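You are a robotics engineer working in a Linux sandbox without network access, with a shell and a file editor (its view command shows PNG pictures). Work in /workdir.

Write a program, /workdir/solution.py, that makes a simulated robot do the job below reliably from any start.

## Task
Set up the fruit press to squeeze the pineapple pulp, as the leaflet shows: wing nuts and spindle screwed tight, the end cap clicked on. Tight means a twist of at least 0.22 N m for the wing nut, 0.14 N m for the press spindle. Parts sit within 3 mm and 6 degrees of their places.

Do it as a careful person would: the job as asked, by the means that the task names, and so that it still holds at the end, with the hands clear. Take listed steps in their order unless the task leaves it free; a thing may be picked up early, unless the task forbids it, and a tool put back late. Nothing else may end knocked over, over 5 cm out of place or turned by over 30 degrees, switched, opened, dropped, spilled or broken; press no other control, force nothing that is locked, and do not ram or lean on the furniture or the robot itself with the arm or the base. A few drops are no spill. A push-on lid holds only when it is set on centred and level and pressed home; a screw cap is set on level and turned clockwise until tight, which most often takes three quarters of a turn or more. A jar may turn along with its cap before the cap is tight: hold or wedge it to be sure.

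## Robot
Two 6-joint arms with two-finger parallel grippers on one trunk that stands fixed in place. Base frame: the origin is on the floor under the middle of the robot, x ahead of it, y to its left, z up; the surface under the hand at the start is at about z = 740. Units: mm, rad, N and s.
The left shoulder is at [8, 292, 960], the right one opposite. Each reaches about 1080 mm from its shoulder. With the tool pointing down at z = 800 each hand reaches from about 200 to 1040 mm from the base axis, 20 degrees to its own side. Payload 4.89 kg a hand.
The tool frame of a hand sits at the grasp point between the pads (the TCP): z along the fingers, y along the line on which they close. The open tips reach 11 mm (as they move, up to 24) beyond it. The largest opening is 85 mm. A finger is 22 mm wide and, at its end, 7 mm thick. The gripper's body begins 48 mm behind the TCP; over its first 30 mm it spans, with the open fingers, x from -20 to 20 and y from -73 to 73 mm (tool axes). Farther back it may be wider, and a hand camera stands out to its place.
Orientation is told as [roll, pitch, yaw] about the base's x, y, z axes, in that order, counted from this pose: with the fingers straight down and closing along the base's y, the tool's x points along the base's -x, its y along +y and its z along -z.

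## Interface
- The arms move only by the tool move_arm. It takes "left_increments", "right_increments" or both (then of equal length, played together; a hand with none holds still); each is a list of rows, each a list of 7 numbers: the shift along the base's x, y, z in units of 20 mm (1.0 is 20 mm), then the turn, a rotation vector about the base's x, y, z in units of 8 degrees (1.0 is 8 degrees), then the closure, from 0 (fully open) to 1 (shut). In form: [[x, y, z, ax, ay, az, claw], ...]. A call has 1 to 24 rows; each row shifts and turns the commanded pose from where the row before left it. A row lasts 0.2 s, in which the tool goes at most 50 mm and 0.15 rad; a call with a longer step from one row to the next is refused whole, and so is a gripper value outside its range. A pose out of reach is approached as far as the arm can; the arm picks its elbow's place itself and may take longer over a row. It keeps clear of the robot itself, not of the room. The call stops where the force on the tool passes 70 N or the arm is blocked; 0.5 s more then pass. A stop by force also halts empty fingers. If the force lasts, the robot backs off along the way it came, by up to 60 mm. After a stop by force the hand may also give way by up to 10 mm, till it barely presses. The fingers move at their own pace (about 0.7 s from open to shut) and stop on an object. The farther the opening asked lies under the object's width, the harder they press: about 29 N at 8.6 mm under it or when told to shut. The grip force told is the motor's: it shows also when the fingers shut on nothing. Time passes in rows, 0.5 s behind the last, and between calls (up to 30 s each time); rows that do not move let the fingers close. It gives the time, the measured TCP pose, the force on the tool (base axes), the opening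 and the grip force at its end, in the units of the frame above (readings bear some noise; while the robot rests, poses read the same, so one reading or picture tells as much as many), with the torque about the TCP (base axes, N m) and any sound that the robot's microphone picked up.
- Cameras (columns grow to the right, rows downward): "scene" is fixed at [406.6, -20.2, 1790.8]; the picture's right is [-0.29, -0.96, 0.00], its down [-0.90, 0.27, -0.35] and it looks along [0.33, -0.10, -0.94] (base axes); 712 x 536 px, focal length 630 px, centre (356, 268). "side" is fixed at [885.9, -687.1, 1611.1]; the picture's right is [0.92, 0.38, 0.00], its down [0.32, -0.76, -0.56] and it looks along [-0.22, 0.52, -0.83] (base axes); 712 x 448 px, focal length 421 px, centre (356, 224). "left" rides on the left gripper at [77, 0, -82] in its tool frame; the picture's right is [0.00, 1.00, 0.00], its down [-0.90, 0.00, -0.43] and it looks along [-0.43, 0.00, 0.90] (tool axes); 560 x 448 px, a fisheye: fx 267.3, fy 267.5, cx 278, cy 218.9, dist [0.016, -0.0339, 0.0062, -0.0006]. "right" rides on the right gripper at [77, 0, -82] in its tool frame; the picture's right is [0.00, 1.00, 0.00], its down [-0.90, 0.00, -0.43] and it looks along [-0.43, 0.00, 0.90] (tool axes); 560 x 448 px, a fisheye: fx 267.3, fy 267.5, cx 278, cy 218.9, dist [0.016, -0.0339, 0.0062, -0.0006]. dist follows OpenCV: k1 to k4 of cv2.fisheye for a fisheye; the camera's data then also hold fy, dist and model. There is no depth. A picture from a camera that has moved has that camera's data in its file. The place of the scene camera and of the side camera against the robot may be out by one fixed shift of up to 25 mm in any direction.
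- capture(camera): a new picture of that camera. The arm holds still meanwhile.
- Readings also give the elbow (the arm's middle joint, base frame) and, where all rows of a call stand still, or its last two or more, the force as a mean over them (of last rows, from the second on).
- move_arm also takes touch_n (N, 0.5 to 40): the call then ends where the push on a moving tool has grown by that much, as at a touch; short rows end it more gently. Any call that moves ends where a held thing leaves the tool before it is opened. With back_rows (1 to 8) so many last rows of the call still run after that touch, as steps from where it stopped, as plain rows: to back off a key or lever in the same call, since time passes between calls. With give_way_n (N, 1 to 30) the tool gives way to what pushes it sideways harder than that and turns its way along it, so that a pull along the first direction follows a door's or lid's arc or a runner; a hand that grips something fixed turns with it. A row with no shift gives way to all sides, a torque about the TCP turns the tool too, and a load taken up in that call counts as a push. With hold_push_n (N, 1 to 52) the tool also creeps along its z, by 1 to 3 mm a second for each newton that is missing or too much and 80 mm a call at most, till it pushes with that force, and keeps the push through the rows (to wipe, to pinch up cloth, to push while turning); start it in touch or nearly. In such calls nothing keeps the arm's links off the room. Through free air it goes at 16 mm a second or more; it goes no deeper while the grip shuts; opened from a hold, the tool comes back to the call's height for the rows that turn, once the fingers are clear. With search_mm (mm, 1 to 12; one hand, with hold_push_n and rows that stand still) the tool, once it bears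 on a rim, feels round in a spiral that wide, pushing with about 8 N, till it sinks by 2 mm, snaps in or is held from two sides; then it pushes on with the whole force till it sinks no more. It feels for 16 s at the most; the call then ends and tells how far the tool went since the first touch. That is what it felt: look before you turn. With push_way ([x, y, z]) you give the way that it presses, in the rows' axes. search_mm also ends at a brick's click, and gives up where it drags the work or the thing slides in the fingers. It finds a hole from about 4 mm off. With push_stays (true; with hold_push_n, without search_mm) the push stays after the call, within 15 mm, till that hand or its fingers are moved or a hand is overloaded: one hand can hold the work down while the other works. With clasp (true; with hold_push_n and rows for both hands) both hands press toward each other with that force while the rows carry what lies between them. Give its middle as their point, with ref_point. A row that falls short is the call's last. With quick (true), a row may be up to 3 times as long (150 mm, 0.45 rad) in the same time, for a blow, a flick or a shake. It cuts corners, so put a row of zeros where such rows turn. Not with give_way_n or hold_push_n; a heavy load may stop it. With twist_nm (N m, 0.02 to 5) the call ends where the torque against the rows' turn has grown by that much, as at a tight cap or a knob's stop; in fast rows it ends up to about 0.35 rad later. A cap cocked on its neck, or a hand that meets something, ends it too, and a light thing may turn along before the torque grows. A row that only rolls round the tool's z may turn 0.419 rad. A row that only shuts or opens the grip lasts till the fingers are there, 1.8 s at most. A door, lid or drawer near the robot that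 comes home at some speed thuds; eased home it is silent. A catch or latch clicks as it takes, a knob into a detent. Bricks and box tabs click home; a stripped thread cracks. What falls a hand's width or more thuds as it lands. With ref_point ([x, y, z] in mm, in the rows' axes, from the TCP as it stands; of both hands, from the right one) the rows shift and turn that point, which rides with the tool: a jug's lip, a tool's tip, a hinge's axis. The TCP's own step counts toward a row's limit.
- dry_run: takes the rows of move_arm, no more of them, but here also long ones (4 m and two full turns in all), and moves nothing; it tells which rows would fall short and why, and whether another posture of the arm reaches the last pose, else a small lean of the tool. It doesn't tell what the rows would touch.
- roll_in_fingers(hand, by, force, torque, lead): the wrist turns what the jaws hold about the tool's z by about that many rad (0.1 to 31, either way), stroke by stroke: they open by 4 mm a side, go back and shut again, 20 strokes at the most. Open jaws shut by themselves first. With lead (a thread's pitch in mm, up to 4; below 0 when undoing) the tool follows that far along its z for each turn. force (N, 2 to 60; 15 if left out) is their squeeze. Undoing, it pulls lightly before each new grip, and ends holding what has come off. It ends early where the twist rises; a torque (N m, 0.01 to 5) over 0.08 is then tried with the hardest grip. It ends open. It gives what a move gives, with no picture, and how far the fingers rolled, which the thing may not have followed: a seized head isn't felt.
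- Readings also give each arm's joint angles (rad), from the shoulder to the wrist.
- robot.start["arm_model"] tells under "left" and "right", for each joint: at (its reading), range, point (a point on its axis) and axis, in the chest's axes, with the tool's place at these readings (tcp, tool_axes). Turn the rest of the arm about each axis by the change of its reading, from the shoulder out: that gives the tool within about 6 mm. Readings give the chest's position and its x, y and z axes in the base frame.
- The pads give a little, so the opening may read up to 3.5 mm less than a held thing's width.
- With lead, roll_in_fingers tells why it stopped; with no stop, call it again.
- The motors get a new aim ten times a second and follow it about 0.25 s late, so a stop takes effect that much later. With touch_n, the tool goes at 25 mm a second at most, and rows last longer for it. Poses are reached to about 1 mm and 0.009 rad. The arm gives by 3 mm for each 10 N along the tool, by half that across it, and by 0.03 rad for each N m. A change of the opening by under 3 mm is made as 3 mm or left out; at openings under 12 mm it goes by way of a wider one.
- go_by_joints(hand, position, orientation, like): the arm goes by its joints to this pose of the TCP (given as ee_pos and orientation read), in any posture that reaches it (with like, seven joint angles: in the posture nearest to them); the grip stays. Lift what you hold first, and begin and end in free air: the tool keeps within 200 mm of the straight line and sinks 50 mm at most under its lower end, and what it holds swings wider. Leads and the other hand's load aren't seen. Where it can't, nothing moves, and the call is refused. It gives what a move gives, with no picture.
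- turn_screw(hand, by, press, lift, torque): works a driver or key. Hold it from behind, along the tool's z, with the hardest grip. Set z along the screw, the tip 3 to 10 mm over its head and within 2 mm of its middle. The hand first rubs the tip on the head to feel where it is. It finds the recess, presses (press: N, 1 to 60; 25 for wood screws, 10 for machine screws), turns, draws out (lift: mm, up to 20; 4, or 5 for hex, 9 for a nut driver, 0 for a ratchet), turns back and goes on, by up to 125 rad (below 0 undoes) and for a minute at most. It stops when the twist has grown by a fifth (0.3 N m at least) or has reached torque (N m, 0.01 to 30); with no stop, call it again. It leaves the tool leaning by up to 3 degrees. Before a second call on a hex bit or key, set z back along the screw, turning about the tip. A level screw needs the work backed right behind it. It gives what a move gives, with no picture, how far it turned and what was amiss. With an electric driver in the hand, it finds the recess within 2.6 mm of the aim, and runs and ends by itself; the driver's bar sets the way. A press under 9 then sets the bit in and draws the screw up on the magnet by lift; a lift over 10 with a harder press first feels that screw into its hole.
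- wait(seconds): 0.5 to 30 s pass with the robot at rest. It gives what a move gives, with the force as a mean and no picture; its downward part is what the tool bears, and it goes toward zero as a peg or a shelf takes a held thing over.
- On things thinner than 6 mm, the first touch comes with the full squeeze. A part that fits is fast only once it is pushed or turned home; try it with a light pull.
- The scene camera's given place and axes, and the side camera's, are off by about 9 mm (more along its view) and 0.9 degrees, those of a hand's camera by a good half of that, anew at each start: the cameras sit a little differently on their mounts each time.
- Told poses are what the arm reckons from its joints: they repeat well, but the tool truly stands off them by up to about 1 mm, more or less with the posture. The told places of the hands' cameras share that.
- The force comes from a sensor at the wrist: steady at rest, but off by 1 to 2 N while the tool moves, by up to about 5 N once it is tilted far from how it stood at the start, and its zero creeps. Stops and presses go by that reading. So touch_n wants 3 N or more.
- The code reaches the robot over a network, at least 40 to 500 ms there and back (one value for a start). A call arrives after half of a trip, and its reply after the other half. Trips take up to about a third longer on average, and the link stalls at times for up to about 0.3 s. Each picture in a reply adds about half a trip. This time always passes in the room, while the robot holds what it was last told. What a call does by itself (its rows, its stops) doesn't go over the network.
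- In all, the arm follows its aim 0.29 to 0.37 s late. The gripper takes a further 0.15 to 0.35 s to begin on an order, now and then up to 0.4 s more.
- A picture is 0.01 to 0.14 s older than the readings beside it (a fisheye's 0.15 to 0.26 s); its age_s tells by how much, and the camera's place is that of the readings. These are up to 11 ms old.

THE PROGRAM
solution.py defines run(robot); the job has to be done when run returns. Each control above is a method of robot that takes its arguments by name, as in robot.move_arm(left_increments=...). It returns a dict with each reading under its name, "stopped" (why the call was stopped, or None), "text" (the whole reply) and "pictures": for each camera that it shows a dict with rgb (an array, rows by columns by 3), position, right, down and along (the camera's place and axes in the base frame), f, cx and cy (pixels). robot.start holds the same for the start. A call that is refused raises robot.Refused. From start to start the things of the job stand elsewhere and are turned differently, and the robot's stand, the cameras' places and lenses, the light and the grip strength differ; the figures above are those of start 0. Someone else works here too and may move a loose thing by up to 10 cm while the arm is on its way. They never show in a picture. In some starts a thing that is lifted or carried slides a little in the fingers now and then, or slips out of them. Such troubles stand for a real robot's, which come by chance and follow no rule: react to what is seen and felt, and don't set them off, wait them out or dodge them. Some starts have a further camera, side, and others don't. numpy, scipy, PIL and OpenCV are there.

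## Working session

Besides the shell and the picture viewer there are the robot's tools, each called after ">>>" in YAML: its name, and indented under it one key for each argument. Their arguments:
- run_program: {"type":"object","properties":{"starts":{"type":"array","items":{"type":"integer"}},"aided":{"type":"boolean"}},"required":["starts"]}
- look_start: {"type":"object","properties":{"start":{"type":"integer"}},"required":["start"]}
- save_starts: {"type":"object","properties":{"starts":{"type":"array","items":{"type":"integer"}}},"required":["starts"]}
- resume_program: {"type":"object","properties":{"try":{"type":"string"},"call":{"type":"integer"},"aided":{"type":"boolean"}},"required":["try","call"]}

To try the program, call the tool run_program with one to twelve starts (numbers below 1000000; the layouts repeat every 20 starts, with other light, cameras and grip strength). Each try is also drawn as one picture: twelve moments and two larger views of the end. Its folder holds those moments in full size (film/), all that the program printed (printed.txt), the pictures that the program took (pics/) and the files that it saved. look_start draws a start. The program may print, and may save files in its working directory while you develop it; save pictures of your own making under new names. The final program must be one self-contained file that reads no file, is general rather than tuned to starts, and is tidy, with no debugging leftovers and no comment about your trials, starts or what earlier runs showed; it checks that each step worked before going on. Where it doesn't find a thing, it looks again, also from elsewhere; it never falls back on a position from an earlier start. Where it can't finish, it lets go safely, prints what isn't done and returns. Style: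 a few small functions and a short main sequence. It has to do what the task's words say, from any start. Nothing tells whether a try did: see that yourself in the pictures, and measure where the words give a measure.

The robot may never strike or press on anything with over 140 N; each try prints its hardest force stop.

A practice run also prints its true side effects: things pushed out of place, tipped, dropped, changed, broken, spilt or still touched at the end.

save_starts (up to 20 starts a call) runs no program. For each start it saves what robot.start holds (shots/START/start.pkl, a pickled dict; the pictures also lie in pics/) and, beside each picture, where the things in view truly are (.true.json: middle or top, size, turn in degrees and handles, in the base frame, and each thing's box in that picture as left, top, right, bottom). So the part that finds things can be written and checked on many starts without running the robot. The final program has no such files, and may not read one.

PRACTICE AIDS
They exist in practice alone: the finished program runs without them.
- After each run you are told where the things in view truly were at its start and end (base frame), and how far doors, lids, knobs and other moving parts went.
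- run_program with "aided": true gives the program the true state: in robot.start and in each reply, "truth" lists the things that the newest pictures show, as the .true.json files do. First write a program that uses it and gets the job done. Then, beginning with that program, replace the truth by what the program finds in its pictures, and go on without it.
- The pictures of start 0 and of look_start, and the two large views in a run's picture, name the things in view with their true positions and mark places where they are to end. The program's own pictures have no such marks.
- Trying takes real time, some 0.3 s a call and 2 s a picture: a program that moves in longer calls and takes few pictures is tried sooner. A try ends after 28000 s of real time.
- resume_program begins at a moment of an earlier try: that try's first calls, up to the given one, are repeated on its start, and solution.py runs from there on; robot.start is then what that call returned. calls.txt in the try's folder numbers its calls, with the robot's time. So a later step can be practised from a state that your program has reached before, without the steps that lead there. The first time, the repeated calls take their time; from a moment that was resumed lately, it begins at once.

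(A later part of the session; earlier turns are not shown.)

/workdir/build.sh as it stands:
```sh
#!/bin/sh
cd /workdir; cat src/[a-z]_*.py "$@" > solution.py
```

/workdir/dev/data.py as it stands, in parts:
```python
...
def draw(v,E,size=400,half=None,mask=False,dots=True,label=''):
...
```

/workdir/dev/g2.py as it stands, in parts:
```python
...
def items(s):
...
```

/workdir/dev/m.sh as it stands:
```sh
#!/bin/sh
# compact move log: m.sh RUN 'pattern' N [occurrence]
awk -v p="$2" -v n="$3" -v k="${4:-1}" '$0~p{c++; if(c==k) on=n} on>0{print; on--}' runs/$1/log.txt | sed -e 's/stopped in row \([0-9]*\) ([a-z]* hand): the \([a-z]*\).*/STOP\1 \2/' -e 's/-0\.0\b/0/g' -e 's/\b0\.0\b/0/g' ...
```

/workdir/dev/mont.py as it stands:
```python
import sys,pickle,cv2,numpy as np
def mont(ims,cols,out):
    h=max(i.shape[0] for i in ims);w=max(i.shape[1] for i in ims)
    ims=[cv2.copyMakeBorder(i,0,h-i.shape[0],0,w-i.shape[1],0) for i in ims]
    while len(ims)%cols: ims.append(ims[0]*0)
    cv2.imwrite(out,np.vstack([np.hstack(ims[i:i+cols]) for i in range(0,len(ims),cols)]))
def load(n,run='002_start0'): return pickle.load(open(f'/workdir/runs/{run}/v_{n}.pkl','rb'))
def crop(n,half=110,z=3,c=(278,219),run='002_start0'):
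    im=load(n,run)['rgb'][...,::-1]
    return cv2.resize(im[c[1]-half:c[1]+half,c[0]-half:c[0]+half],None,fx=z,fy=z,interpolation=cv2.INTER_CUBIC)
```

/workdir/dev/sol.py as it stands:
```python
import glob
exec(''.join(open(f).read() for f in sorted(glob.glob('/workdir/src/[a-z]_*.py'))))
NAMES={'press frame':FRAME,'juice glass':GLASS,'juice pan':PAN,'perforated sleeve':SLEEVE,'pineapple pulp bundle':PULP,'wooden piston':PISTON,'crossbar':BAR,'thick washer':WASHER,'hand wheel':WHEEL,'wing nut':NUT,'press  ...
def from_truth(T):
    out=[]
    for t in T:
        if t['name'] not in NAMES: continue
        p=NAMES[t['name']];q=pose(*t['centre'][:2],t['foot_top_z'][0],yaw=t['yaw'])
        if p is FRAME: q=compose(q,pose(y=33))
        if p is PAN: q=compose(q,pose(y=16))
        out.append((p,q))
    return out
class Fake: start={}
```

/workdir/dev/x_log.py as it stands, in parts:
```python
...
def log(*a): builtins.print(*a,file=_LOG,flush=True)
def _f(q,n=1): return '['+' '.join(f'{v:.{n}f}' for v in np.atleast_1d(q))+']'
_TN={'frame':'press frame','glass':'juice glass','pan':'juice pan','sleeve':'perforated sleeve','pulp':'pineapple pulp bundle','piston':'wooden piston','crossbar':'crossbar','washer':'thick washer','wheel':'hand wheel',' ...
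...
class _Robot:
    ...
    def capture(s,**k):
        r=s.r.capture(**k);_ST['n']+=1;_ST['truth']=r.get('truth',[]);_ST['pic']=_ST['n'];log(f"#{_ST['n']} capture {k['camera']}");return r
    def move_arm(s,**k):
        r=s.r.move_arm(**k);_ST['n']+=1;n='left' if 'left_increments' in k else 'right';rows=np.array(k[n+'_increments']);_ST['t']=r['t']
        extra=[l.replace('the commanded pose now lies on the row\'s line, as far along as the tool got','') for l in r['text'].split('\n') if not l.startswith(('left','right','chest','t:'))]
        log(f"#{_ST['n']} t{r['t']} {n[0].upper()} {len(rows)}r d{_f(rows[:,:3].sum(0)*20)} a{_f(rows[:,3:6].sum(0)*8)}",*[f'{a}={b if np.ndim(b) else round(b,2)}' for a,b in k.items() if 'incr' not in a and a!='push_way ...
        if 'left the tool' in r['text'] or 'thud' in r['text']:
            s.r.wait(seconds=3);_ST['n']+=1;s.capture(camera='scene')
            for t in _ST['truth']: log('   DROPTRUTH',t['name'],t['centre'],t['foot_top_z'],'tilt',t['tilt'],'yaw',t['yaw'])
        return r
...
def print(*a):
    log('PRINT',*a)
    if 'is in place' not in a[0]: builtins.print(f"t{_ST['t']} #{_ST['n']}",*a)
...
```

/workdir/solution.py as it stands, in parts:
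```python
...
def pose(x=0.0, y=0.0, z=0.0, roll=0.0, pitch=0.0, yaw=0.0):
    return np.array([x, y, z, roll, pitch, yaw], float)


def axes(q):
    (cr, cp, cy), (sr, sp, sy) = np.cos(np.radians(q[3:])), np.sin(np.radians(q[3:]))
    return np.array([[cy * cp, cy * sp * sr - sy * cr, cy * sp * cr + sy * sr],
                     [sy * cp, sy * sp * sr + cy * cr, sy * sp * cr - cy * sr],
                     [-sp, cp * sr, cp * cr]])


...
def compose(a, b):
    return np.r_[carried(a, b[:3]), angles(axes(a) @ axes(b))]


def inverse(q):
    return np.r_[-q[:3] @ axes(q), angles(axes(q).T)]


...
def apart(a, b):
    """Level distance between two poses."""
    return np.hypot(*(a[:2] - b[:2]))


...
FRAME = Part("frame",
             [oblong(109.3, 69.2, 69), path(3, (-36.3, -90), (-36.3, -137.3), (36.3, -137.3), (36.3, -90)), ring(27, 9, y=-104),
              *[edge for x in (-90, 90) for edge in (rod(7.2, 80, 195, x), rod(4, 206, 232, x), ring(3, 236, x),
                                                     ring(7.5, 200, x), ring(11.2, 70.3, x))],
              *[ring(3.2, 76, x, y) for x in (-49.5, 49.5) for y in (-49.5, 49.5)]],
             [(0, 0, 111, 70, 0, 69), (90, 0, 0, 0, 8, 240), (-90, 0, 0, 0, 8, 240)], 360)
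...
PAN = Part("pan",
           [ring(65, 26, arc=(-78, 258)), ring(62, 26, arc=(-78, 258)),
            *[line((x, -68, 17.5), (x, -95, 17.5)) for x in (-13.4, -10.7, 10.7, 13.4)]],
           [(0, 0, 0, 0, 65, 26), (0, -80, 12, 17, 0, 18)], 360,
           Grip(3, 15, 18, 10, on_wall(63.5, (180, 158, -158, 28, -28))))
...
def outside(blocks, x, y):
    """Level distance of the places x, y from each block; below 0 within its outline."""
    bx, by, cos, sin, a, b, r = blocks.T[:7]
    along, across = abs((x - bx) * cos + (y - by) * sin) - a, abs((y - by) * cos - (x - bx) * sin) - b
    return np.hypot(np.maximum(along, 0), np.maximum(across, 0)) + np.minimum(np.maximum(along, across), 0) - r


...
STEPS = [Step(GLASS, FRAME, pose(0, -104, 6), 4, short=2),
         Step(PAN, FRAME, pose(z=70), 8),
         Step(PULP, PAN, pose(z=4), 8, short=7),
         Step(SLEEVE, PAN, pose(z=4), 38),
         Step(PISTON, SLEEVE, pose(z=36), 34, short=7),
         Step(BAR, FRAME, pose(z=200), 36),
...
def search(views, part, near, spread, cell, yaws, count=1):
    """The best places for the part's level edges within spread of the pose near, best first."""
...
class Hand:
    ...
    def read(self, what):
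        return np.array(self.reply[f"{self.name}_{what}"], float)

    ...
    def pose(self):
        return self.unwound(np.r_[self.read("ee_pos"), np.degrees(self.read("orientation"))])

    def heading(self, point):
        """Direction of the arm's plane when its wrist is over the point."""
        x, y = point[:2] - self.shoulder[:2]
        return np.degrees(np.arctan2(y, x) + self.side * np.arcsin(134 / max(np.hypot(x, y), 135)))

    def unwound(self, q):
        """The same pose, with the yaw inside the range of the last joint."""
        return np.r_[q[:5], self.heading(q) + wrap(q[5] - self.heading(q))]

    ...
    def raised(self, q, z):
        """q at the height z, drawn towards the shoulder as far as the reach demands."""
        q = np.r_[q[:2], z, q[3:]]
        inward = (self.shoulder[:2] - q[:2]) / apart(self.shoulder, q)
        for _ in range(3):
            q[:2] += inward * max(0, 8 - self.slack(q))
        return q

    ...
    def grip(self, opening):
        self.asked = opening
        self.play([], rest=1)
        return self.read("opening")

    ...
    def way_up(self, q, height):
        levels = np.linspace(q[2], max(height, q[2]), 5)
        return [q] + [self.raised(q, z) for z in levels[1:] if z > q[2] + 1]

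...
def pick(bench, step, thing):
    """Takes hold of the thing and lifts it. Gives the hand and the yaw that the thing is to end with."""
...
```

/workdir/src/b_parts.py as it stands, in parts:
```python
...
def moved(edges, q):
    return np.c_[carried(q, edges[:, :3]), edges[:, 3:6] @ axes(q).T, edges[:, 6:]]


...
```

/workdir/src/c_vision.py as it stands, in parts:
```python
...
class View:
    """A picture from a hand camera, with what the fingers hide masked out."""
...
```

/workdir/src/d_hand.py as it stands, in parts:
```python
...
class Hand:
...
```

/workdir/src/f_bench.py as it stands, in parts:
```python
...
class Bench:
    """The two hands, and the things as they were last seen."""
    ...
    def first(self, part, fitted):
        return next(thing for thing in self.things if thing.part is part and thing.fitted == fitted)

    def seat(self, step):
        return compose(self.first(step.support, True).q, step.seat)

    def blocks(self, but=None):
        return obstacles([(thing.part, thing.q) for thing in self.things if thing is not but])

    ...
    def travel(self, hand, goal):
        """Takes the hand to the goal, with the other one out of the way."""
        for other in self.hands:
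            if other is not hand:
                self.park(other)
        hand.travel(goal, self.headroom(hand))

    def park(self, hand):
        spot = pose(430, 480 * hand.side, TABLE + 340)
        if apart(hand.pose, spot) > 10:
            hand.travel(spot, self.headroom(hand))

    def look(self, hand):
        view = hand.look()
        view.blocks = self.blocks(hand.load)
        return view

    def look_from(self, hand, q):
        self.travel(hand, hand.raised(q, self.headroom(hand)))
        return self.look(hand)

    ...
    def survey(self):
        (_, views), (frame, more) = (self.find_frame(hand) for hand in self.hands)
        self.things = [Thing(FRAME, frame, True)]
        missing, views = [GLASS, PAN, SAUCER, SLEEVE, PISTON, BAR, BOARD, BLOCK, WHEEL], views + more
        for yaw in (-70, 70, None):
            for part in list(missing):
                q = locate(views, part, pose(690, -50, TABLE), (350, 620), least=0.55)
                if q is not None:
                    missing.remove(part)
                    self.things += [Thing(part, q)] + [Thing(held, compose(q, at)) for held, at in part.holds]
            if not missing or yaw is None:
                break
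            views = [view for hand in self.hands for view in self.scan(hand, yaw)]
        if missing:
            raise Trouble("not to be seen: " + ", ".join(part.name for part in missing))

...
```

View /tmp/m.png

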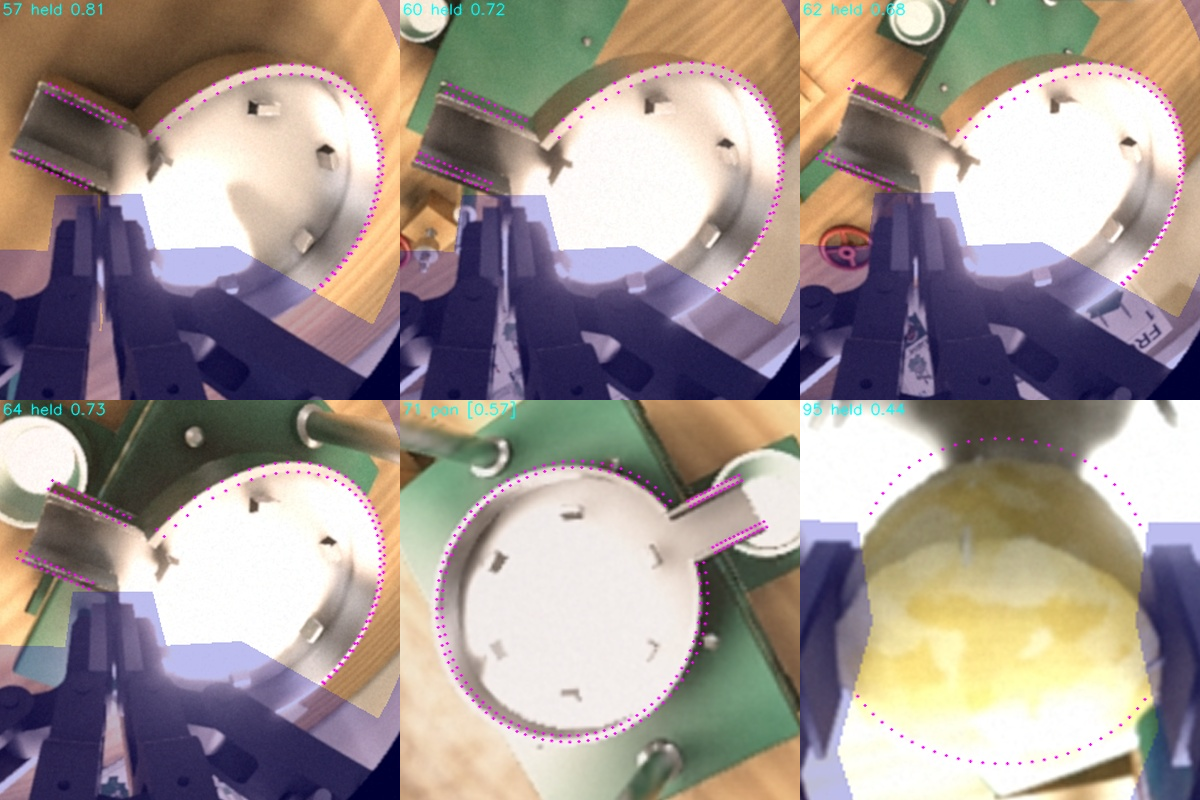

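```bash
cd /workdir && dev/m.sh 014_start11 '== pan' 12 1 | cut -c1-170; echo; cat dev/sl.py; python3 dev/sl.py 014
```

```text
== pan: left grasp[23.8 58.9 34.9 0 0 -22.0] yaw 88
#52 18r d[-344.1 -519.3 39.9] a[0.1 -0.2 2.0][430.5 -479.5 1079.4][0.2 -0.1 0.1] F[0.3 -0.2 -0.7] M[0.05 0.04 0.01] w64.5 g0.1
#53 23r d[464.8 -173.9 -247.2] a[-0.1 0.3 -25.6][895.5 305.0 832.2][-0.1 0.1 -25.5] F[0.2 0.4 1.0] M[-0.07 0.01 0.02] w15.1 g0.0
#54 capture left
   locate pan in 1 spread 8 shares [0.86] [868.1 248.6 740.0 -3.4] moved[0.2 0.2 0.2]  TRUE[868.1 249.0 740.0 -4.0] top766.0 tilt0
#55 2r d[-0.2 1.0 -23.3] a[0.1 -0.2 0.1][895.4 305.8 809.1][-0.1 0 -25.5] F[0.2 0.3 0.3] M[-0.03 -0.02 -0.01] w15.1 g0.0
#56 8r d[-0.1 0.2 -34.2] a[0.1 0 0.1] touch_n=6[895.3 305.9 775.2][0.1 -0.4 -25.5] F[0.1 0.6 0.8] M[-0.12 -0.02 -0.01] w15.1 g0.0
#57 1r[895.2 306.0 775.2][0 -0.4 -25.6] F[-0.1 0.6 0.3] M[-0.15 -0.01 -0.06] w1.6 g25.7
#58 capture left
   hold pan share 0.86 [0.1 -62.9 -35.3 0.2 0.3 22.8] change [0 0.6 -0.4 0.2 0.3 0.8] at[868.3 249.2 739.9 0.1 0 -2.9]  TRUE[868.8 249.0 740.0 -3.0] top766.0 tilt0
#59 4r d[0.1 0 39.7] a[0.2 0.4 0.2][896.0 305.8 814.5][0.3 0.3 -25.1] F[0 0.2 -0.1] M[-0.06 -0.02 -0.02] w0.0 g25.3 STOP4 held
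#61 capture scene

import sys,re,glob,numpy as np
# in-hand deviations against truth, from the logs
for f in sorted(glob.glob(f'runs/{sys.argv[1]}_start*/log.txt')):
    out=[];base=np.zeros(2)
    for l in open(f):
        m=re.search(r'locate (.*?) in 1 .*?\] \[(.*?)\] moved.*TRUE\[(.*?)\]',l)
        if m: base=np.array(m[2].split(),float)[:2]-np.array(m[3].split(),float)[:2]
        m=re.search(r'hold (.*?) share (\S+).*? at\[(.*?)\]  TRUE\[(.*?)\] top(\S+) tilt(\d+)',l)
        if m:
            a=np.array(m[3].split(),float);t=np.array(m[4].split(),float);d=np.r_[a[:2]-t[:2]-base,a[2]-t[2]]
            if abs(d).max()>2 or int(m[6])>=2: out.append(f'{m[1]} {d.round(1)} tilt{m[6]}')
    print(f.split('/')[1],'; '.join(out))
014_start10 glass [-0.5 -0.4 -8.5] tilt1; glass [-0.6 -0.8 -7.9] tilt1; glass [-0.7 -0.9 -8.1] tilt1; crossbar [-0.7  0.7  4. ] tilt0; crossbar [-1.  -0.1  4. ] tilt1; crossbar [-0.3 -0.3  4.2] tilt0; spindle [-0.3  0.5  2.7] tilt0; spindle [-0.8  0.6  2.5] tilt0; spindle [-0.7  0.8  4.3] tilt0
014_start11 crossbar [-0.3 -0.4  2.1] tilt1
014_start12 
014_start13 
014_start14 pan [-1.1 -1.2  3.8] tilt1; pan [-4.9 -3.7  5.6] tilt0; pan [-3.9 -2.7  9.3] tilt2; pan [-3.  -1.   7.7] tilt2; pan [-4.8 -3.7  9. ] tilt1; pan [-3.9 -2.8 10. ] tilt2; pan [-3.6 -2.2  9.2] tilt2; pan [-5.6 -2.5  9.6] tilt2; pan [-2.8 -1.2  7. ] tilt2
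014_start16 
014_start2 
014_start4 pan [ 3.  -1.4 -3.3] tilt0; pan [-0.4 -2.9 -1.6] tilt2; pan [0.7 0.3 2.5] tilt2; pulp [-3.9  1.5 -0.5] tilt1; pulp [-4.2  1.5  0.2] tilt2; pulp [-4.1  1.9 -0.3] tilt1
014_start6 
014_start7 
014_start8 
014_start9 glass [ 0.3  0.4 -4.3] tilt1
```

```bash
cd /workdir && df -h . | tail -1 && du -sh runs && cat > dev/x_drop.py <<'E'


# ================= development: where do parts land when they fall? (practice only)
def _pack(v,tag): return dict(tag=tag,q=v.q,arm=v.hand.name,mount=v.hand.mount.copy(),w=float(v.hand.read('opening')),pic={k:x for k,x in v.picture.items() if k!='rgb'},png=cv2.imencode('.png',v.picture['rgb'])[1],truth=_ST['truth'])
def _seat(s,step):
    if step.support is FRAME: return compose(s.first(FRAME,True).q,step.seat)
    return compose(_seat(s,next(t for t in STEPS if t.part is step.support)),step.seat)
Bench.seat=_seat
def _drops(robot):
    bench=Bench(robot);bench.survey();rng=np.random.default_rng(int(bench.things[0].q[0]*10));known={}
    things={}
    for step in STEPS: things[id(step)]=next(t for t in bench.things if t.part is step.part and t not in things.values())
    for n,step in enumerate(STEPS):
        thing=things[id(step)]
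        try:
            hand,yaw=pick(bench,step,thing)
            goal=hand.unwound(compose(np.r_[bench.seat(step)[:5],yaw],inverse(hand.hold)));goal=hand.raised(hand.unwound(compose(goal,pose(30,45))),1040)
            way=[hand.pose]+hand.way_up(hand.pose,1040)[1:]+[goal];poses=[way[0]]
            for g in way[1:]:
                d=g-poses[-1];poses+=list(np.linspace(poses[-1],g,int(np.ceil(max(np.linalg.norm(d[:3])/40,np.linalg.norm(d[3:])/8,1)))+1)[1:])
            k=int(rng.integers(0,10)) if rng.random()<.85 else int(rng.integers(0,len(poses)-1));k=min(k,len(poses)-2,21)
            rows=[]
            for i,(a,b) in enumerate(zip(poses[:k+4],poses[1:k+4])):
                t=Rotation.from_matrix(axes(b)@axes(a).T).as_rotvec(degrees=True)
                rows.append([*((b-a)[:3]/20).tolist(),*(t/8).tolist(),float(np.clip(1-(hand.asked if i<k else step.part.grip.width+5)/85,0,1))])
            hand.load=None;hand.reply=robot.move_arm(**{hand.name+'_increments':rows});hand.grip(85)
        except Trouble as why:
            log('TROUBLE',why);k=-1
            if not isinstance(why,Lost): continue
            hand=why.hand;hand.grip(85)
        at=hand.pose;robot.r.wait(seconds=2);out=[];T={}
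        for v in (compose(pose(*at[:2],yaw=t),pose(x=25)) for t in hand.heading(at)+np.array([-120,0,120])):
            try: out.append(_pack(bench.look_from(hand,hand.unwound(v)),'around'))
            except Trouble as why: log('TROUBLE',why)
        robot.capture(camera='scene');seen=[t for o in out for t in o['truth']]+_ST['truth']
        mine=[t for t in seen if t['name']==_TN[step.part.name] and all(apart(np.array(t['centre']),o.q)>6 for o in bench.things if o is not thing and o.part is step.part)]
        t=min(mine,key=lambda t:apart(np.array(t['centre']),at),default=None)
        log('DROP',step.part.name,'k',k,'hand',_f(at[:3],0),'from',_f(thing.q[:2],0),'->',t and (t['centre'],t['foot_top_z'],'tilt',t['tilt'],'yaw',t['yaw'],'dist',round(apart(np.array(t['centre']),at))))
        if t:
            c=np.array(t['centre']);thing.q=pose(*c[:2],t['foot_top_z'][0],yaw=t['yaw'])
            if step.part is PAN: thing.q=compose(thing.q,pose(y=16))
            top=max([c[2]+40]+[b[8] for b,g in zip(bench.blocks(),outside(bench.blocks(),c[0],c[1])) if g<130])
            for turn in hand.heading(c)+np.array([-50,50]) if c[2]>700 else ():
                try: bench.travel(hand,hand.raised(pose(*c[:2],yaw=turn),top+50));out.append(_pack(bench.look(hand),'close'))
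                except Trouble as why: log('TROUBLE',why)
        pickle.dump(dict(part=step.part.name,at=at,true=t,views=out,things=[(t.part.name,t.q,t.fitted) for t in bench.things if t is not thing]),open(f'd_{n:02d}.pkl','wb'))
    for hand in bench.hands: bench.park(hand)
def run(robot):
    try: _drops(_Robot(robot))
    except Exception: log(traceback.format_exc());builtins.print(traceback.format_exc()[-600:])
E
sed -i 's/q = locate(views, part, pose(690, -50, TABLE), (350, 620), least=0.55)/q = locate(views, part, pose(690, -50, TABLE), (350, 620), least=0.47)/' src/f_bench.py
python3 - <<'E'
s=open('/workdir/dev/x_log.py').read()
s=s.replace("if 'left the tool' in r['text'] or 'thud' in r['text']:","if 'left the tool' in r['text'] and '_drops' not in globals():")
open('/workdir/dev/x_log.py','w').write(s)
E
./build.sh dev/x_log.py dev/x_drop.py && python3 -c "exec(open('solution.py').read())"; grep -h 'in 1 spread' runs/014_*/log.txt | python3 -c "
import sys,re,collections
D=collections.defaultdict(list)
for l in sys.stdin:
    m=re.search(r'locate (.*?) in 1 .*?\[(.*?)\]',l);D[m[1]].append(float(m[2]))
for k,v in D.items(): print(k,sorted(v))"
```

```text
/dev/vda        252G  3.5G   78G   5% /
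2.0G	runs
glass [0.71, 0.72, 0.8, 0.82, 0.84, 0.84, 0.86, 0.87, 0.88, 0.9, 0.93]
pan [0.79, 0.8, 0.81, 0.86, 0.86, 0.89, 0.9, 0.9, 0.91, 0.92, 0.94, 0.95, 0.96]
pulp [0.49, 0.66, 0.72, 0.72, 0.75, 0.86, 0.87, 0.88, 0.89, 0.9]
sleeve [0.8, 0.82, 0.82, 0.82, 0.82, 0.83, 0.84, 0.87]
piston [0.78, 0.8, 0.84, 0.85, 0.86, 0.86, 0.88, 0.91]
crossbar [0.05, 0.15, 0.89, 0.92, 0.95, 0.95, 0.96, 0.96, 0.97, 0.97]
washer [0.62, 0.77, 0.88, 0.9, 0.9, 0.92, 0.94, 0.94, 0.98, 0.98, 1.0, 1.0, 1.0, 1.0, 1.0, 1.0]
wing nut [0.73, 0.78, 0.78, 0.79, 0.79, 0.81, 0.81, 0.83, 0.84, 0.86, 0.86, 0.86, 0.86, 0.89, 0.89, 0.89, 0.92]
spindle [0.64, 0.65, 0.81, 0.83, 0.84, 0.85, 0.9, 0.91]
wheel [0.72, 0.77, 0.77, 0.78, 0.8, 0.84, 0.84, 0.85]
cap [0.93, 0.97, 0.97, 1.0, 1.0, 1.0, 1.0, 1.0]
```

>>> run_program:
  starts: [0,1,3,5,7,10,13,17]
  aided: true

```text
start 0: the program ran to its end; ended at 743 s after 339 calls; force stops 0; side effects: press pulp was dropped, not set down; press pan was dropped, not set down; press cup was dropped, not set down; press wheel was dropped, not set down; press bar was dropped, not set down; press spindle was dropped, not set down; picture: runs/015_start0/film.png
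truly, at the start (base frame, mm): press frame middle [684.0, -99.0, 858.0], turned -84.0 degrees; juice glass middle [500.0, -140.0, 765.0], turned -139.0 degrees; juice pan middle [939.0, 59.0, 753.0], turned 106.0 degrees; perforated sleeve middle [922.0, 236.0, 775.0], turned -169.0 degrees; pineapple pulp bundle middle [653.0, 175.0, 763.0], turned -93.0 degrees; wooden piston middle [670.0, 306.0, 763.0], turned 176.0 degrees; crossbar middle [656.0, -380.0, 752.0], turned -99.0 degrees; thick washer middle [533.0, -286.0, 758.0], turned -84.0 degrees; thick washer middle [538.0, -335.0, 758.0], turned -84.0 degrees; hand wheel middle [805.0, -484.0, 748.0], turned 174.0 degrees; wing nut middle [543.0, -390.0, 758.0], turned 6.0 degrees; wing nut middle [548.0, -440.0, 758.0], turned 6.0 degrees; press spindle middle [775.0, -323.0, 801.0], turned -113.0 degrees; end cap middle [553.0, -487.0, 757.0], turned -84.0 degrees; parts board middle [543.0, -385.0, 748.0], turned -84.0 degrees; small saucer middle [653.0, 175.0, 748.0], turned -93.0 degrees
truly, at the end (base frame, mm): press frame middle [684.0, -99.0, 858.0], turned -84.0 degrees; juice glass middle [266.0, -759.0, 25.0], turned 104.0 degrees; juice pan middle [891.0, 80.0, 753.0], turned 114.0 degrees; perforated sleeve middle [949.0, 157.0, 788.0], turned -170.0 degrees; pineapple pulp bundle middle [826.0, 365.0, 758.0], turned 64.0 degrees; wooden piston middle [670.0, 304.0, 763.0], turned 166.0 degrees; crossbar middle [655.0, -380.0, 752.0], turned -95.0 degrees; thick washer middle [532.0, -285.0, 758.0], turned -36.0 degrees; thick washer middle [576.0, -304.0, 748.0], turned -30.0 degrees; hand wheel middle [805.0, -476.0, 748.0], turned -177.0 degrees; wing nut middle [541.0, -388.0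, 758.0], turned -9.0 degrees; wing nut middle [590.0, -399.0, 754.0], turned -30.0 degrees; press spindle middle [786.0, -330.0, 801.0], turned -78.0 degrees; end cap middle [700.0, -117.0, 819.0], turned -61.0 degrees; parts board middle [543.0, -385.0, 748.0], turned -84.0 degrees; cracker tray middle [615.0, 665.0, 761.0], turned -90.0 degrees

start 1: the program ran to its end; ended at 776 s after 350 calls; force stops 0; side effects: press bar was dropped, not set down; press basket was dropped, not set down; press pulp was dropped, not set down; picture: runs/015_start1/film.png
truly, at the start (base frame, mm): press frame middle [661.0, 0.0, 858.0], turned -89.0 degrees; juice glass middle [505.0, 167.0, 765.0], turned 93.0 degrees; juice pan middle [812.0, 241.0, 753.0], turned -64.0 degrees; perforated sleeve middle [755.0, 413.0, 775.0], turned -10.0 degrees; pineapple pulp bundle middle [531.0, 283.0, 763.0], turned -96.0 degrees; wooden piston middle [594.0, 404.0, 763.0], turned -96.0 degrees; crossbar middle [486.0, -367.0, 752.0], turned 85.0 degrees; thick washer middle [563.0, -221.0, 758.0], turned -85.0 degrees; thick washer middle [568.0, -270.0, 758.0], turned -85.0 degrees; hand wheel middle [729.0, -401.0, 748.0], turned -121.0 degrees; wing nut middle [573.0, -325.0, 758.0], turned 5.0 degrees; wing nut middle [578.0, -375.0, 758.0], turned 5.0 degrees; press spindle middle [719.0, -194.0, 801.0], turned -115.0 degrees; end cap middle [582.0, -422.0, 757.0], turned -85.0 degrees; parts board middle [573.0, -320.0, 748.0], turned -85.0 degrees; small saucer middle [531.0, 283.0, 748.0], turned -96.0 degrees
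truly, at the end (base frame, mm): press frame middle [661.0, 0.0, 858.0], turned -89.0 degrees; juice glass middle [583.0, 79.0, 765.0], turned 86.0 degrees; juice pan middle [809.0, 240.0, 753.0], turned -63.0 degrees; perforated sleeve middle [767.0, 513.0, 780.0], turned -12.0 degrees; pineapple pulp bundle middle [557.0, 382.0, 758.0], turned -62.0 degrees; wooden piston middle [623.0, 433.0, 763.0], turned -100.0 degrees; crossbar middle [525.0, -375.0, 752.0], turned 91.0 degrees; thick washer middle [569.0, -220.0, 758.0], turned -117.0 degrees; thick washer middle [594.0, -238.0, 750.0], turned -142.0 degrees; hand wheel middle [731.0, -400.0, 748.0], turned -125.0 degrees; wing nut middle [602.0, -164.0, 750.0], turned 55.0 degrees; wing nut middle [601.0, -397.0, 756.0], turned 56.0 degrees; press spindle middle [719.0, -195.0, 801.0], turned -100.0 degrees; end cap middle [573.0, -441.0, 757.0], turned -67.0 degrees; white bearing middle [530.0, -685.0, 758.0], turned -90.0 degrees; small saucer middle [525.0, 289.0, 748.0], turned -90.0 degrees

start 3: the program ran to its end; ended at 778 s after 328 calls; force stops 0; side effects: press cap on the floor; picture: runs/015_start3/film.png
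truly, at the start (base frame, mm): press frame middle [647.0, -149.0, 858.0], turned 102.0 degrees; juice glass middle [469.0, -266.0, 765.0], turned 69.0 degrees; juice pan middle [701.0, 83.0, 753.0], turned -103.0 degrees; perforated sleeve middle [756.0, 239.0, 775.0], turned -55.0 degrees; pineapple pulp bundle middle [491.0, 98.0, 763.0], turned -91.0 degrees; wooden piston middle [637.0, 248.0, 763.0], turned -78.0 degrees; crossbar middle [618.0, -441.0, 752.0], turned -94.0 degrees; thick washer middle [505.0, -355.0, 758.0], turned -88.0 degrees; thick washer middle [506.0, -405.0, 758.0], turned -88.0 degrees; hand wheel middle [730.0, -533.0, 748.0], turned 130.0 degrees; wing nut middle [508.0, -460.0, 758.0], turned 2.0 degrees; wing nut middle [509.0, -510.0, 758.0], turned 2.0 degrees; press spindle middle [717.0, -364.0, 801.0], turned -76.0 degrees; end cap middle [511.0, -557.0, 757.0], turned -88.0 degrees; parts board middle [508.0, -455.0, 748.0], turned -88.0 degrees; small saucer middle [491.0, 98.0, 748.0], turned -91.0 degrees
truly, at the end (base frame, mm): press frame middle [647.0, -149.0, 858.0], turned 102.0 degrees; juice glass middle [470.0, -268.0, 765.0], turned 72.0 degrees; juice pan middle [704.0, 80.0, 753.0], turned -102.0 degrees; perforated sleeve middle [755.0, 240.0, 775.0], turned -58.0 degrees; pineapple pulp bundle middle [496.0, 110.0, 763.0], turned -88.0 degrees; wooden piston middle [634.0, 175.0, 763.0], turned -92.0 degrees; crossbar middle [617.0, -441.0, 752.0], turned -94.0 degrees; thick washer middle [504.0, -355.0, 758.0], turned -67.0 degrees; thick washer middle [503.0, -428.0, 750.0], turned -24.0 degrees; hand wheel middle [681.0, -436.0, 748.0], turned -50.0 degrees; wing nut middle [582.0, -325.0, 748.0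], turned 52.0 degrees; wing nut middle [519.0, -522.0, 758.0], turned 39.0 degrees; press spindle middle [726.0, -282.0, 753.0], turned -49.0 degrees; end cap middle [459.0, -447.0, 10.0], turned -87.0 degrees; parts board middle [508.0, -455.0, 748.0], turned -88.0 degrees; cracker tray middle [565.0, 615.0, 761.0], turned -90.0 degrees

start 5: the program ran to its end; ended at 818 s after 349 calls; force stops 0; side effects: press cup broken; press pulp was dropped, not set down; press wheel was dropped, not set down; press pan was dropped, not set down; press bar was dropped, not set down; press spindle was dropped, not set down; picture: runs/015_start5/film.png
truly, at the start (base frame, mm): press frame middle [721.0, -99.0, 858.0], turned -94.0 degrees; juice glass middle [680.0, 103.0, 765.0], turned 58.0 degrees; juice pan middle [823.0, 129.0, 753.0], turned -94.0 degrees; perforated sleeve middle [779.0, 277.0, 775.0], turned 111.0 degrees; pineapple pulp bundle middle [622.0, 217.0, 763.0], turned -84.0 degrees; wooden piston middle [568.0, 83.0, 763.0], turned 62.0 degrees; crossbar middle [709.0, -362.0, 752.0], turned -75.0 degrees; thick washer middle [576.0, -293.0, 758.0], turned -92.0 degrees; thick washer middle [574.0, -343.0, 758.0], turned -92.0 degrees; hand wheel middle [839.0, -429.0, 748.0], turned 97.0 degrees; wing nut middle [572.0, -398.0, 758.0], turned -2.0 degrees; wing nut middle [570.0, -448.0, 758.0], turned -2.0 degrees; press spindle middle [841.0, -285.0, 801.0], turned -71.0 degrees; end cap middle [568.0, -495.0, 757.0], turned -92.0 degrees; small saucer middle [622.0, 217.0, 748.0], turned -84.0 degrees; parts board middle [572.0, -393.0, 748.0], turned -92.0 degrees
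truly, at the end (base frame, mm): press frame middle [721.0, -99.0, 858.0], turned -94.0 degrees; juice glass middle [5722.0, -811.0, -59994.0], turned 71.0 degrees; juice pan middle [818.0, 127.0, 753.0], turned -92.0 degrees; perforated sleeve middle [696.0, 322.0, 780.0], turned 107.0 degrees; pineapple pulp bundle middle [616.0, 223.0, 763.0], turned -67.0 degrees; wooden piston middle [550.0, 19.0, 763.0], turned 66.0 degrees; crossbar middle [728.0, -176.0, 826.0], turned 41.0 degrees; thick washer middle [576.0, -293.0, 758.0], turned -125.0 degrees; thick washer middle [574.0, -343.0, 758.0], turned -69.0 degrees; hand wheel middle [845.0, -426.0, 748.0], turned 99.0 degrees; wing nut middle [575.0, -410.0, 756.0], turned 12.0 degrees; wing nut middle [571.0, -447.0, 758.0], turned -2.0 degrees; press spindle middle [734.0, -78.0, 823.0], turned -130.0 degrees; end cap middle [568.0, -495.0, 757.0], turned -92.0 degrees; parts board middle [572.0, -393.0, 748.0], turned -92.0 degrees; cracker tray middle [665.0, 665.0, 761.0], turned -90.0 degrees

start 7: the program ran to its end; ended at 756 s after 324 calls; force stops 0; side effects: press cap on the floor; press cup was dropped, not set down; press pulp was dropped, not set down; press wheel was dropped, not set down; press pan was dropped, not set down; press spindle was dropped, not set down; picture: runs/015_start7/film.png
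truly, at the start (base frame, mm): press frame middle [586.0, -54.0, 858.0], turned -87.0 degrees; juice glass middle [400.0, -114.0, 765.0], turned -15.0 degrees; juice pan middle [624.0, 189.0, 753.0], turned 0.0 degrees; perforated sleeve middle [771.0, 170.0, 775.0], turned 24.0 degrees; pineapple pulp bundle middle [481.0, 245.0, 763.0], turned -97.0 degrees; wooden piston middle [440.0, 373.0, 763.0], turned 127.0 degrees; crossbar middle [556.0, -356.0, 752.0], turned -78.0 degrees; thick washer middle [421.0, -220.0, 758.0], turned -81.0 degrees; thick washer middle [428.0, -269.0, 758.0], turned -81.0 degrees; hand wheel middle [681.0, -402.0, 748.0], turned 3.0 degrees; wing nut middle [436.0, -324.0, 758.0], turned 9.0 degrees; wing nut middle [444.0, -373.0, 758.0], turned 9.0 degrees; press spindle middle [651.0, -287.0, 801.0], turned -113.0 degrees; end cap middle [451.0, -420.0, 757.0], turned -81.0 degrees; small saucer middle [481.0, 245.0, 748.0], turned -97.0 degrees; spindle block middle [651.0, -287.0, 762.0], turned -113.0 degrees
truly, at the end (base frame, mm): press frame middle [586.0, -54.0, 858.0], turned -87.0 degrees; juice glass middle [400.0, -115.0, 765.0], turned -21.0 degrees; juice pan middle [620.0, 194.0, 753.0], turned -1.0 degrees; perforated sleeve middle [667.0, 104.0, 783.0], turned -120.0 degrees; pineapple pulp bundle middle [482.0, 256.0, 763.0], turned 88.0 degrees; wooden piston middle [440.0, 372.0, 763.0], turned 135.0 degrees; crossbar middle [554.0, -356.0, 752.0], turned -77.0 degrees; thick washer middle [430.0, -179.0, 742.0], turned -135.0 degrees; thick washer middle [429.0, -272.0, 758.0], turned -35.0 degrees; hand wheel middle [685.0, -402.0, 748.0], turned 4.0 degrees; wing nut middle [513.0, -333.0, 750.0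], turned 121.0 degrees; wing nut middle [445.0, -373.0, 758.0], turned 8.0 degrees; press spindle middle [643.0, -267.0, 841.0], turned -80.0 degrees; end cap middle [715.0, -71.0, 11.0], turned 67.0 degrees; parts board middle [436.0, -319.0, 748.0], turned -81.0 degrees; small saucer middle [483.0, 251.0, 748.0], turned -90.0 degrees

start 10: the program ran to its end; ended at 820 s after 339 calls; force stops 0; side effects: press wheel was dropped, not set down; press bar was dropped, not set down; press spindle was dropped, not set down; press pan was dropped, not set down; press basket was dropped, not set down; press cup was dropped, not set down; picture: runs/015_start10/film.png
truly, at the start (base frame, mm): press frame middle [514.0, 4.0, 858.0], turned -174.0 degrees; juice glass middle [624.0, 233.0, 765.0], turned 102.0 degrees; juice pan middle [784.0, 160.0, 753.0], turned -157.0 degrees; perforated sleeve middle [669.0, 339.0, 775.0], turned -126.0 degrees; pineapple pulp bundle middle [442.0, 301.0, 763.0], turned -107.0 degrees; wooden piston middle [467.0, 424.0, 763.0], turned -96.0 degrees; crossbar middle [541.0, -346.0, 752.0], turned -97.0 degrees; thick washer middle [408.0, -163.0, 758.0], turned -85.0 degrees; thick washer middle [413.0, -213.0, 758.0], turned -85.0 degrees; hand wheel middle [694.0, -274.0, 748.0], turned 125.0 degrees; wing nut middle [417.0, -268.0, 758.0], turned 5.0 degrees; wing nut middle [421.0, -317.0, 758.0], turned 5.0 degrees; press spindle middle [711.0, -127.0, 801.0], turned -95.0 degrees; end cap middle [425.0, -364.0, 757.0], turned -85.0 degrees; small saucer middle [442.0, 301.0, 748.0], turned -107.0 degrees; leaflet middle [892.0, -331.0, 873.0], turned -88.0 degrees
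truly, at the end (base frame, mm): press frame middle [514.0, 4.0, 858.0], turned -174.0 degrees; juice glass middle [571.0, 397.0, 765.0], turned 103.0 degrees; juice pan middle [786.0, 165.0, 753.0], turned -157.0 degrees; perforated sleeve middle [847.0, 379.0, 780.0], turned -55.0 degrees; pineapple pulp bundle middle [439.0, 305.0, 763.0], turned -97.0 degrees; wooden piston middle [484.0, 427.0, 763.0], turned -104.0 degrees; crossbar middle [628.0, -356.0, 752.0], turned -91.0 degrees; thick washer middle [409.0, -163.0, 758.0], turned -120.0 degrees; thick washer middle [412.0, -213.0, 758.0], turned -130.0 degrees; hand wheel middle [704.0, -276.0, 748.0], turned 111.0 degrees; wing nut middle [418.0, -268.0, 758.0], turned 4.0 degrees; wing nut middle [446.0, -341.0, 755.0], turned 60.0 degrees; press spindle middle [709.0, -128.0, 801.0], turned -80.0 degrees; end cap middle [443.0, -317.0, 757.0], turned -72.0 degrees; small saucer middle [442.0, 301.0, 748.0], turned -107.0 degrees; white bearing middle [430.0, -685.0, 758.0], turned -90.0 degrees

start 13: the program ran to its end; ended at 713 s after 336 calls; force stops 0; side effects: press cup broken; press pulp was dropped, not set down; press basket was dropped, not set down; press wheel was dropped, not set down; press spindle was dropped, not set down; picture: runs/015_start13/film.png
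truly, at the start (base frame, mm): press frame middle [685.0, -3.0, 858.0], turned 81.0 degrees; juice glass middle [505.0, -27.0, 765.0], turned 128.0 degrees; juice pan middle [772.0, 236.0, 753.0], turned -89.0 degrees; perforated sleeve middle [802.0, 397.0, 775.0], turned -114.0 degrees; pineapple pulp bundle middle [549.0, 296.0, 763.0], turned -109.0 degrees; wooden piston middle [486.0, 159.0, 763.0], turned -126.0 degrees; crossbar middle [645.0, -259.0, 752.0], turned -84.0 degrees; thick washer middle [514.0, -186.0, 758.0], turned -86.0 degrees; thick washer middle [517.0, -236.0, 758.0], turned -86.0 degrees; hand wheel middle [706.0, -450.0, 748.0], turned -154.0 degrees; wing nut middle [521.0, -291.0, 758.0], turned 4.0 degrees; wing nut middle [524.0, -341.0, 758.0], turned 4.0 degrees; press spindle middle [726.0, -211.0, 801.0], turned -78.0 degrees; end cap middle [527.0, -388.0, 757.0], turned -86.0 degrees; parts board middle [521.0, -286.0, 748.0], turned -86.0 degrees; small saucer middle [549.0, 296.0, 748.0], turned -109.0 degrees
truly, at the end (base frame, mm): press frame middle [685.0, -3.0, 858.0], turned 81.0 degrees; juice glass middle [5655.0, -707.0, -59976.0], turned 57.0 degrees; juice pan middle [773.0, 236.0, 753.0], turned -89.0 degrees; perforated sleeve middle [774.0, 319.0, 790.0], turned -128.0 degrees; pineapple pulp bundle middle [609.0, 171.0, 769.0], turned 138.0 degrees; wooden piston middle [516.0, 129.0, 763.0], turned -122.0 degrees; crossbar middle [645.0, -258.0, 752.0], turned -86.0 degrees; thick washer middle [513.0, -165.0, 750.0], turned -122.0 degrees; thick washer middle [516.0, -236.0, 758.0], turned -88.0 degrees; hand wheel middle [719.0, -449.0, 748.0], turned -157.0 degrees; wing nut middle [523.0, -291.0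, 758.0], turned 1.0 degrees; wing nut middle [527.0, -367.0, 757.0], turned 28.0 degrees; press spindle middle [724.0, -212.0, 801.0], turned -74.0 degrees; end cap middle [529.0, -393.0, 757.0], turned -78.0 degrees; white bearing middle [530.0, -685.0, 758.0], turned -90.0 degrees; small saucer middle [548.0, 295.0, 748.0], turned -107.0 degrees

start 17: the program ran to its end; ended at 738 s after 331 calls; force stops 0; side effects: press cup broken; press spindle was dropped, not set down; press bar was dropped, not set down; press pulp was dropped, not set down; press basket was dropped, not set down; press pan was dropped, not set down; picture: runs/015_start17/film.png
truly, at the start (base frame, mm): press frame middle [645.0, -105.0, 858.0], turned -180.0 degrees; juice glass middle [574.0, 52.0, 765.0], turned 165.0 degrees; juice pan middle [717.0, 155.0, 753.0], turned 1.0 degrees; perforated sleeve middle [859.0, -57.0, 775.0], turned 3.0 degrees; pineapple pulp bundle middle [531.0, 190.0, 763.0], turned -90.0 degrees; wooden piston middle [662.0, 310.0, 763.0], turned -146.0 degrees; crossbar middle [651.0, -408.0, 752.0], turned -87.0 degrees; thick washer middle [511.0, -276.0, 758.0], turned -87.0 degrees; thick washer middle [514.0, -326.0, 758.0], turned -87.0 degrees; hand wheel middle [760.0, -442.0, 748.0], turned -73.0 degrees; wing nut middle [517.0, -381.0, 758.0], turned 3.0 degrees; wing nut middle [520.0, -431.0, 758.0], turned 3.0 degrees; press spindle middle [741.0, -280.0, 801.0], turned -94.0 degrees; end cap middle [523.0, -478.0, 757.0], turned -87.0 degrees; small saucer middle [531.0, 190.0, 748.0], turned -90.0 degrees; parts board middle [517.0, -376.0, 748.0], turned -87.0 degrees
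truly, at the end (base frame, mm): press frame middle [645.0, -105.0, 858.0], turned -179.0 degrees; juice glass middle [5666.0, -808.0, -59982.0], turned 168.0 degrees; juice pan middle [594.0, 2.0, 760.0], turned -118.0 degrees; perforated sleeve middle [938.0, -11.0, 780.0], turned -60.0 degrees; pineapple pulp bundle middle [486.0, 42.0, 758.0], turned 51.0 degrees; wooden piston middle [662.0, 310.0, 763.0], turned -149.0 degrees; crossbar middle [648.0, -408.0, 752.0], turned -89.0 degrees; thick washer middle [509.0, -276.0, 758.0], turned -54.0 degrees; thick washer middle [514.0, -327.0, 758.0], turned -65.0 degrees; hand wheel middle [731.0, -422.0, 748.0], turned -80.0 degrees; wing nut middle [518.0, -382.0, 758.0], turned 1.0 degrees; wing nut middle [520.0, -431.0, 758.0], turned 3.0 degrees; press spindle middle [741.0, -282.0, 801.0], turned -100.0 degrees; end cap middle [522.0, -476.0, 757.0], turned -87.0 degrees; parts board middle [517.0, -376.0, 748.0], turned -87.0 degrees; cracker tray middle [615.0, 665.0, 761.0], turned -90.0 degrees
```

```bash
cd /workdir; grep -h -E '^DROP ' runs/015_*/log.txt | python3 -c "
import sys,re,collections
D=collections.defaultdict(list)
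for l in sys.stdin:
    m=re.search(r'DROP (.*?) k (\S+) hand \[(.*?)\] from \[(.*?)\] -> (.*)',l)
    t=eval(m[5]) 
    D[m[1]].append((int(m[2]),'None' if t is None else f'z{t[1][0]:.0f}/t{t[3]}/d{t[7]}'))
for k,v in D.items(): print(k,' '.join(f'k{a}:{b}' for a,b in sorted(v)))"; grep -h -c TROUBLE runs/015_*/log.txt | tr '\n' ' '; grep -h TROUBLE runs/015_*/log.txt | cut -c1-100 | sort | uniq -c
```

```text
glass k0:z732/t86/d75 k1:z740/t0/d2 k3:z-10/t86/d299 k4:z-60035/t77/d5125 k5:z740/t0/d1 k7:z-60021/t45/d5131 k7:z740/t0/d202 k9:z-60011/t19/d5064
pan k0:z740/t0/d46 k2:z740/t0/d76 k3:z740/t0/d45 k3:z740/t0/d76 k4:z740/t0/d45 k5:z740/t0/d76 k8:z740/t0/d87 k21:z739/t5/d106
pulp k0:z745/t0/d5 k2:z745/t0/d14 k4:z740/t180/d154 k5:z745/t0/d8 k6:z726/t94/d101 k8:z738/t11/d193 k8:z745/t180/d119 k9:z740/t180/d346
sleeve k0:z733/t71/d83 k0:z740/t0/d2 k2:z739/t90/d94 k4:z732/t89/d100 k4:z739/t166/d122 k6:z728/t90/d152 k7:z730/t90/d226 k9:z732/t28/d75
piston k1:z740/t0/d0 k2:z740/t0/d1 k2:z740/t0/d1 k3:z740/t0/d15 k4:z740/t0/d14 k4:z740/t0/d17 k7:z740/t0/d31 k8:z740/t0/d43
crossbar k0:z740/t0/d1 k0:z740/t0/d1 k1:z740/t0/d2 k3:z734/t173/d90 k3:z740/t0/d3 k6:z740/t0/d13 k7:z740/t0/d49 k21:z810/t90/d43
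washer k0:z756/t0/d1 k1:z756/t0/d1 k1:z756/t0/d1 k2:z756/t0/d0 k2:z756/t0/d1 k3:z748/t0/d22 k4:z756/t0/d1 k4:z756/t0/d3 k6:z748/t0/d61 k6:z756/t0/d38 k6:z756/t0/d38 k6:z756/t0/d39 k7:z756/t0/d71 k8:z738/t28/d60 k8:z740/t0/d73 k8:z748/t0/d77
wing nut k0:z748/t0/d1 k1:z748/t0/d1 k1:z748/t0/d2 k2:z748/t0/d2 k4:z741/t127/d34 k4:z748/t0/d1 k4:z748/t0/d2 k5:z741/t90/d26 k5:z742/t125/d31 k6:z748/t0/d24 k6:z748/t0/d44 k9:z731/t43/d53 k9:z734/t125/d61 k9:z740/t0/d115 k13:z740/t0/d63 k13:z742/t125/d81
spindle k2:z745/t0/d1 k4:z743/t5/d3 k4:z745/t0/d14 k5:z745/t0/d3 k6:z744/t4/d9 k9:z725/t82/d60 k9:z785/t0/d19 k21:z796/t82/d86
wheel k2:z740/t0/d36 k3:z740/t0/d2 k5:z740/t0/d12 k6:z740/t0/d37 k6:z740/t0/d37 k6:z740/t0/d44 k7:z740/t0/d68 k8:z740/t180/d32
cap k1:z748/t0/d2 k1:z748/t0/d21 k3:z-5/t138/d437 k4:z748/t0/d1 k6:z748/t0/d37 k8:z0/t180/d81 k8:z748/t0/d60 k16:z810/t0/d40
0 0 0 0 0 0 0 0 
```

```bash
cd /workdir/dev && cat > hd.py <<'E'
from data import *
PARTS={p.name:p for p in NAMES.values()}
TN={p.name:n for n,p in NAMES.items()}
class H: pass
def held(run,names=None):
    out=[]
    for f in sorted(glob.glob(f'/workdir/runs/{run}/h_*.pkl')):
        d=pickle.load(open(f,'rb'));d['f']=f
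        if names and d['part'] not in names: continue
        d['pic']['rgb']=cv2.imdecode(d['png'],1);h=Hand(Fake,d['arm']);h.mount=d['mount'];d['hand']=h;d['P']=PARTS[d['part']]
        d['v']=View(d['pic'],h,d['q'],d['w']);d['at']=compose(d['q'],d['hold'])
        T=[(q,t) for t in d['truth'] for p,q in from_truth([t]) if p is d['P']]
        d['true'],d['T']=min(T,key=lambda x:apart(x[0],d['at'])) if T else (None,None)
        out.append(d)
    return out
E
python3 - <<'E'
from hd import *
D=held('014_start7');ims=[];seen={}
for d in D:
    seen[d['part']]=seen.get(d['part'],0)+1
    if seen[d['part']]==2: ims.append(draw(d['v'],moved(d['P'].edges,d['at']),size=360,label=d['part']))
mont(ims,4,'/tmp/m.png')
E
```

```text
(no output)
```

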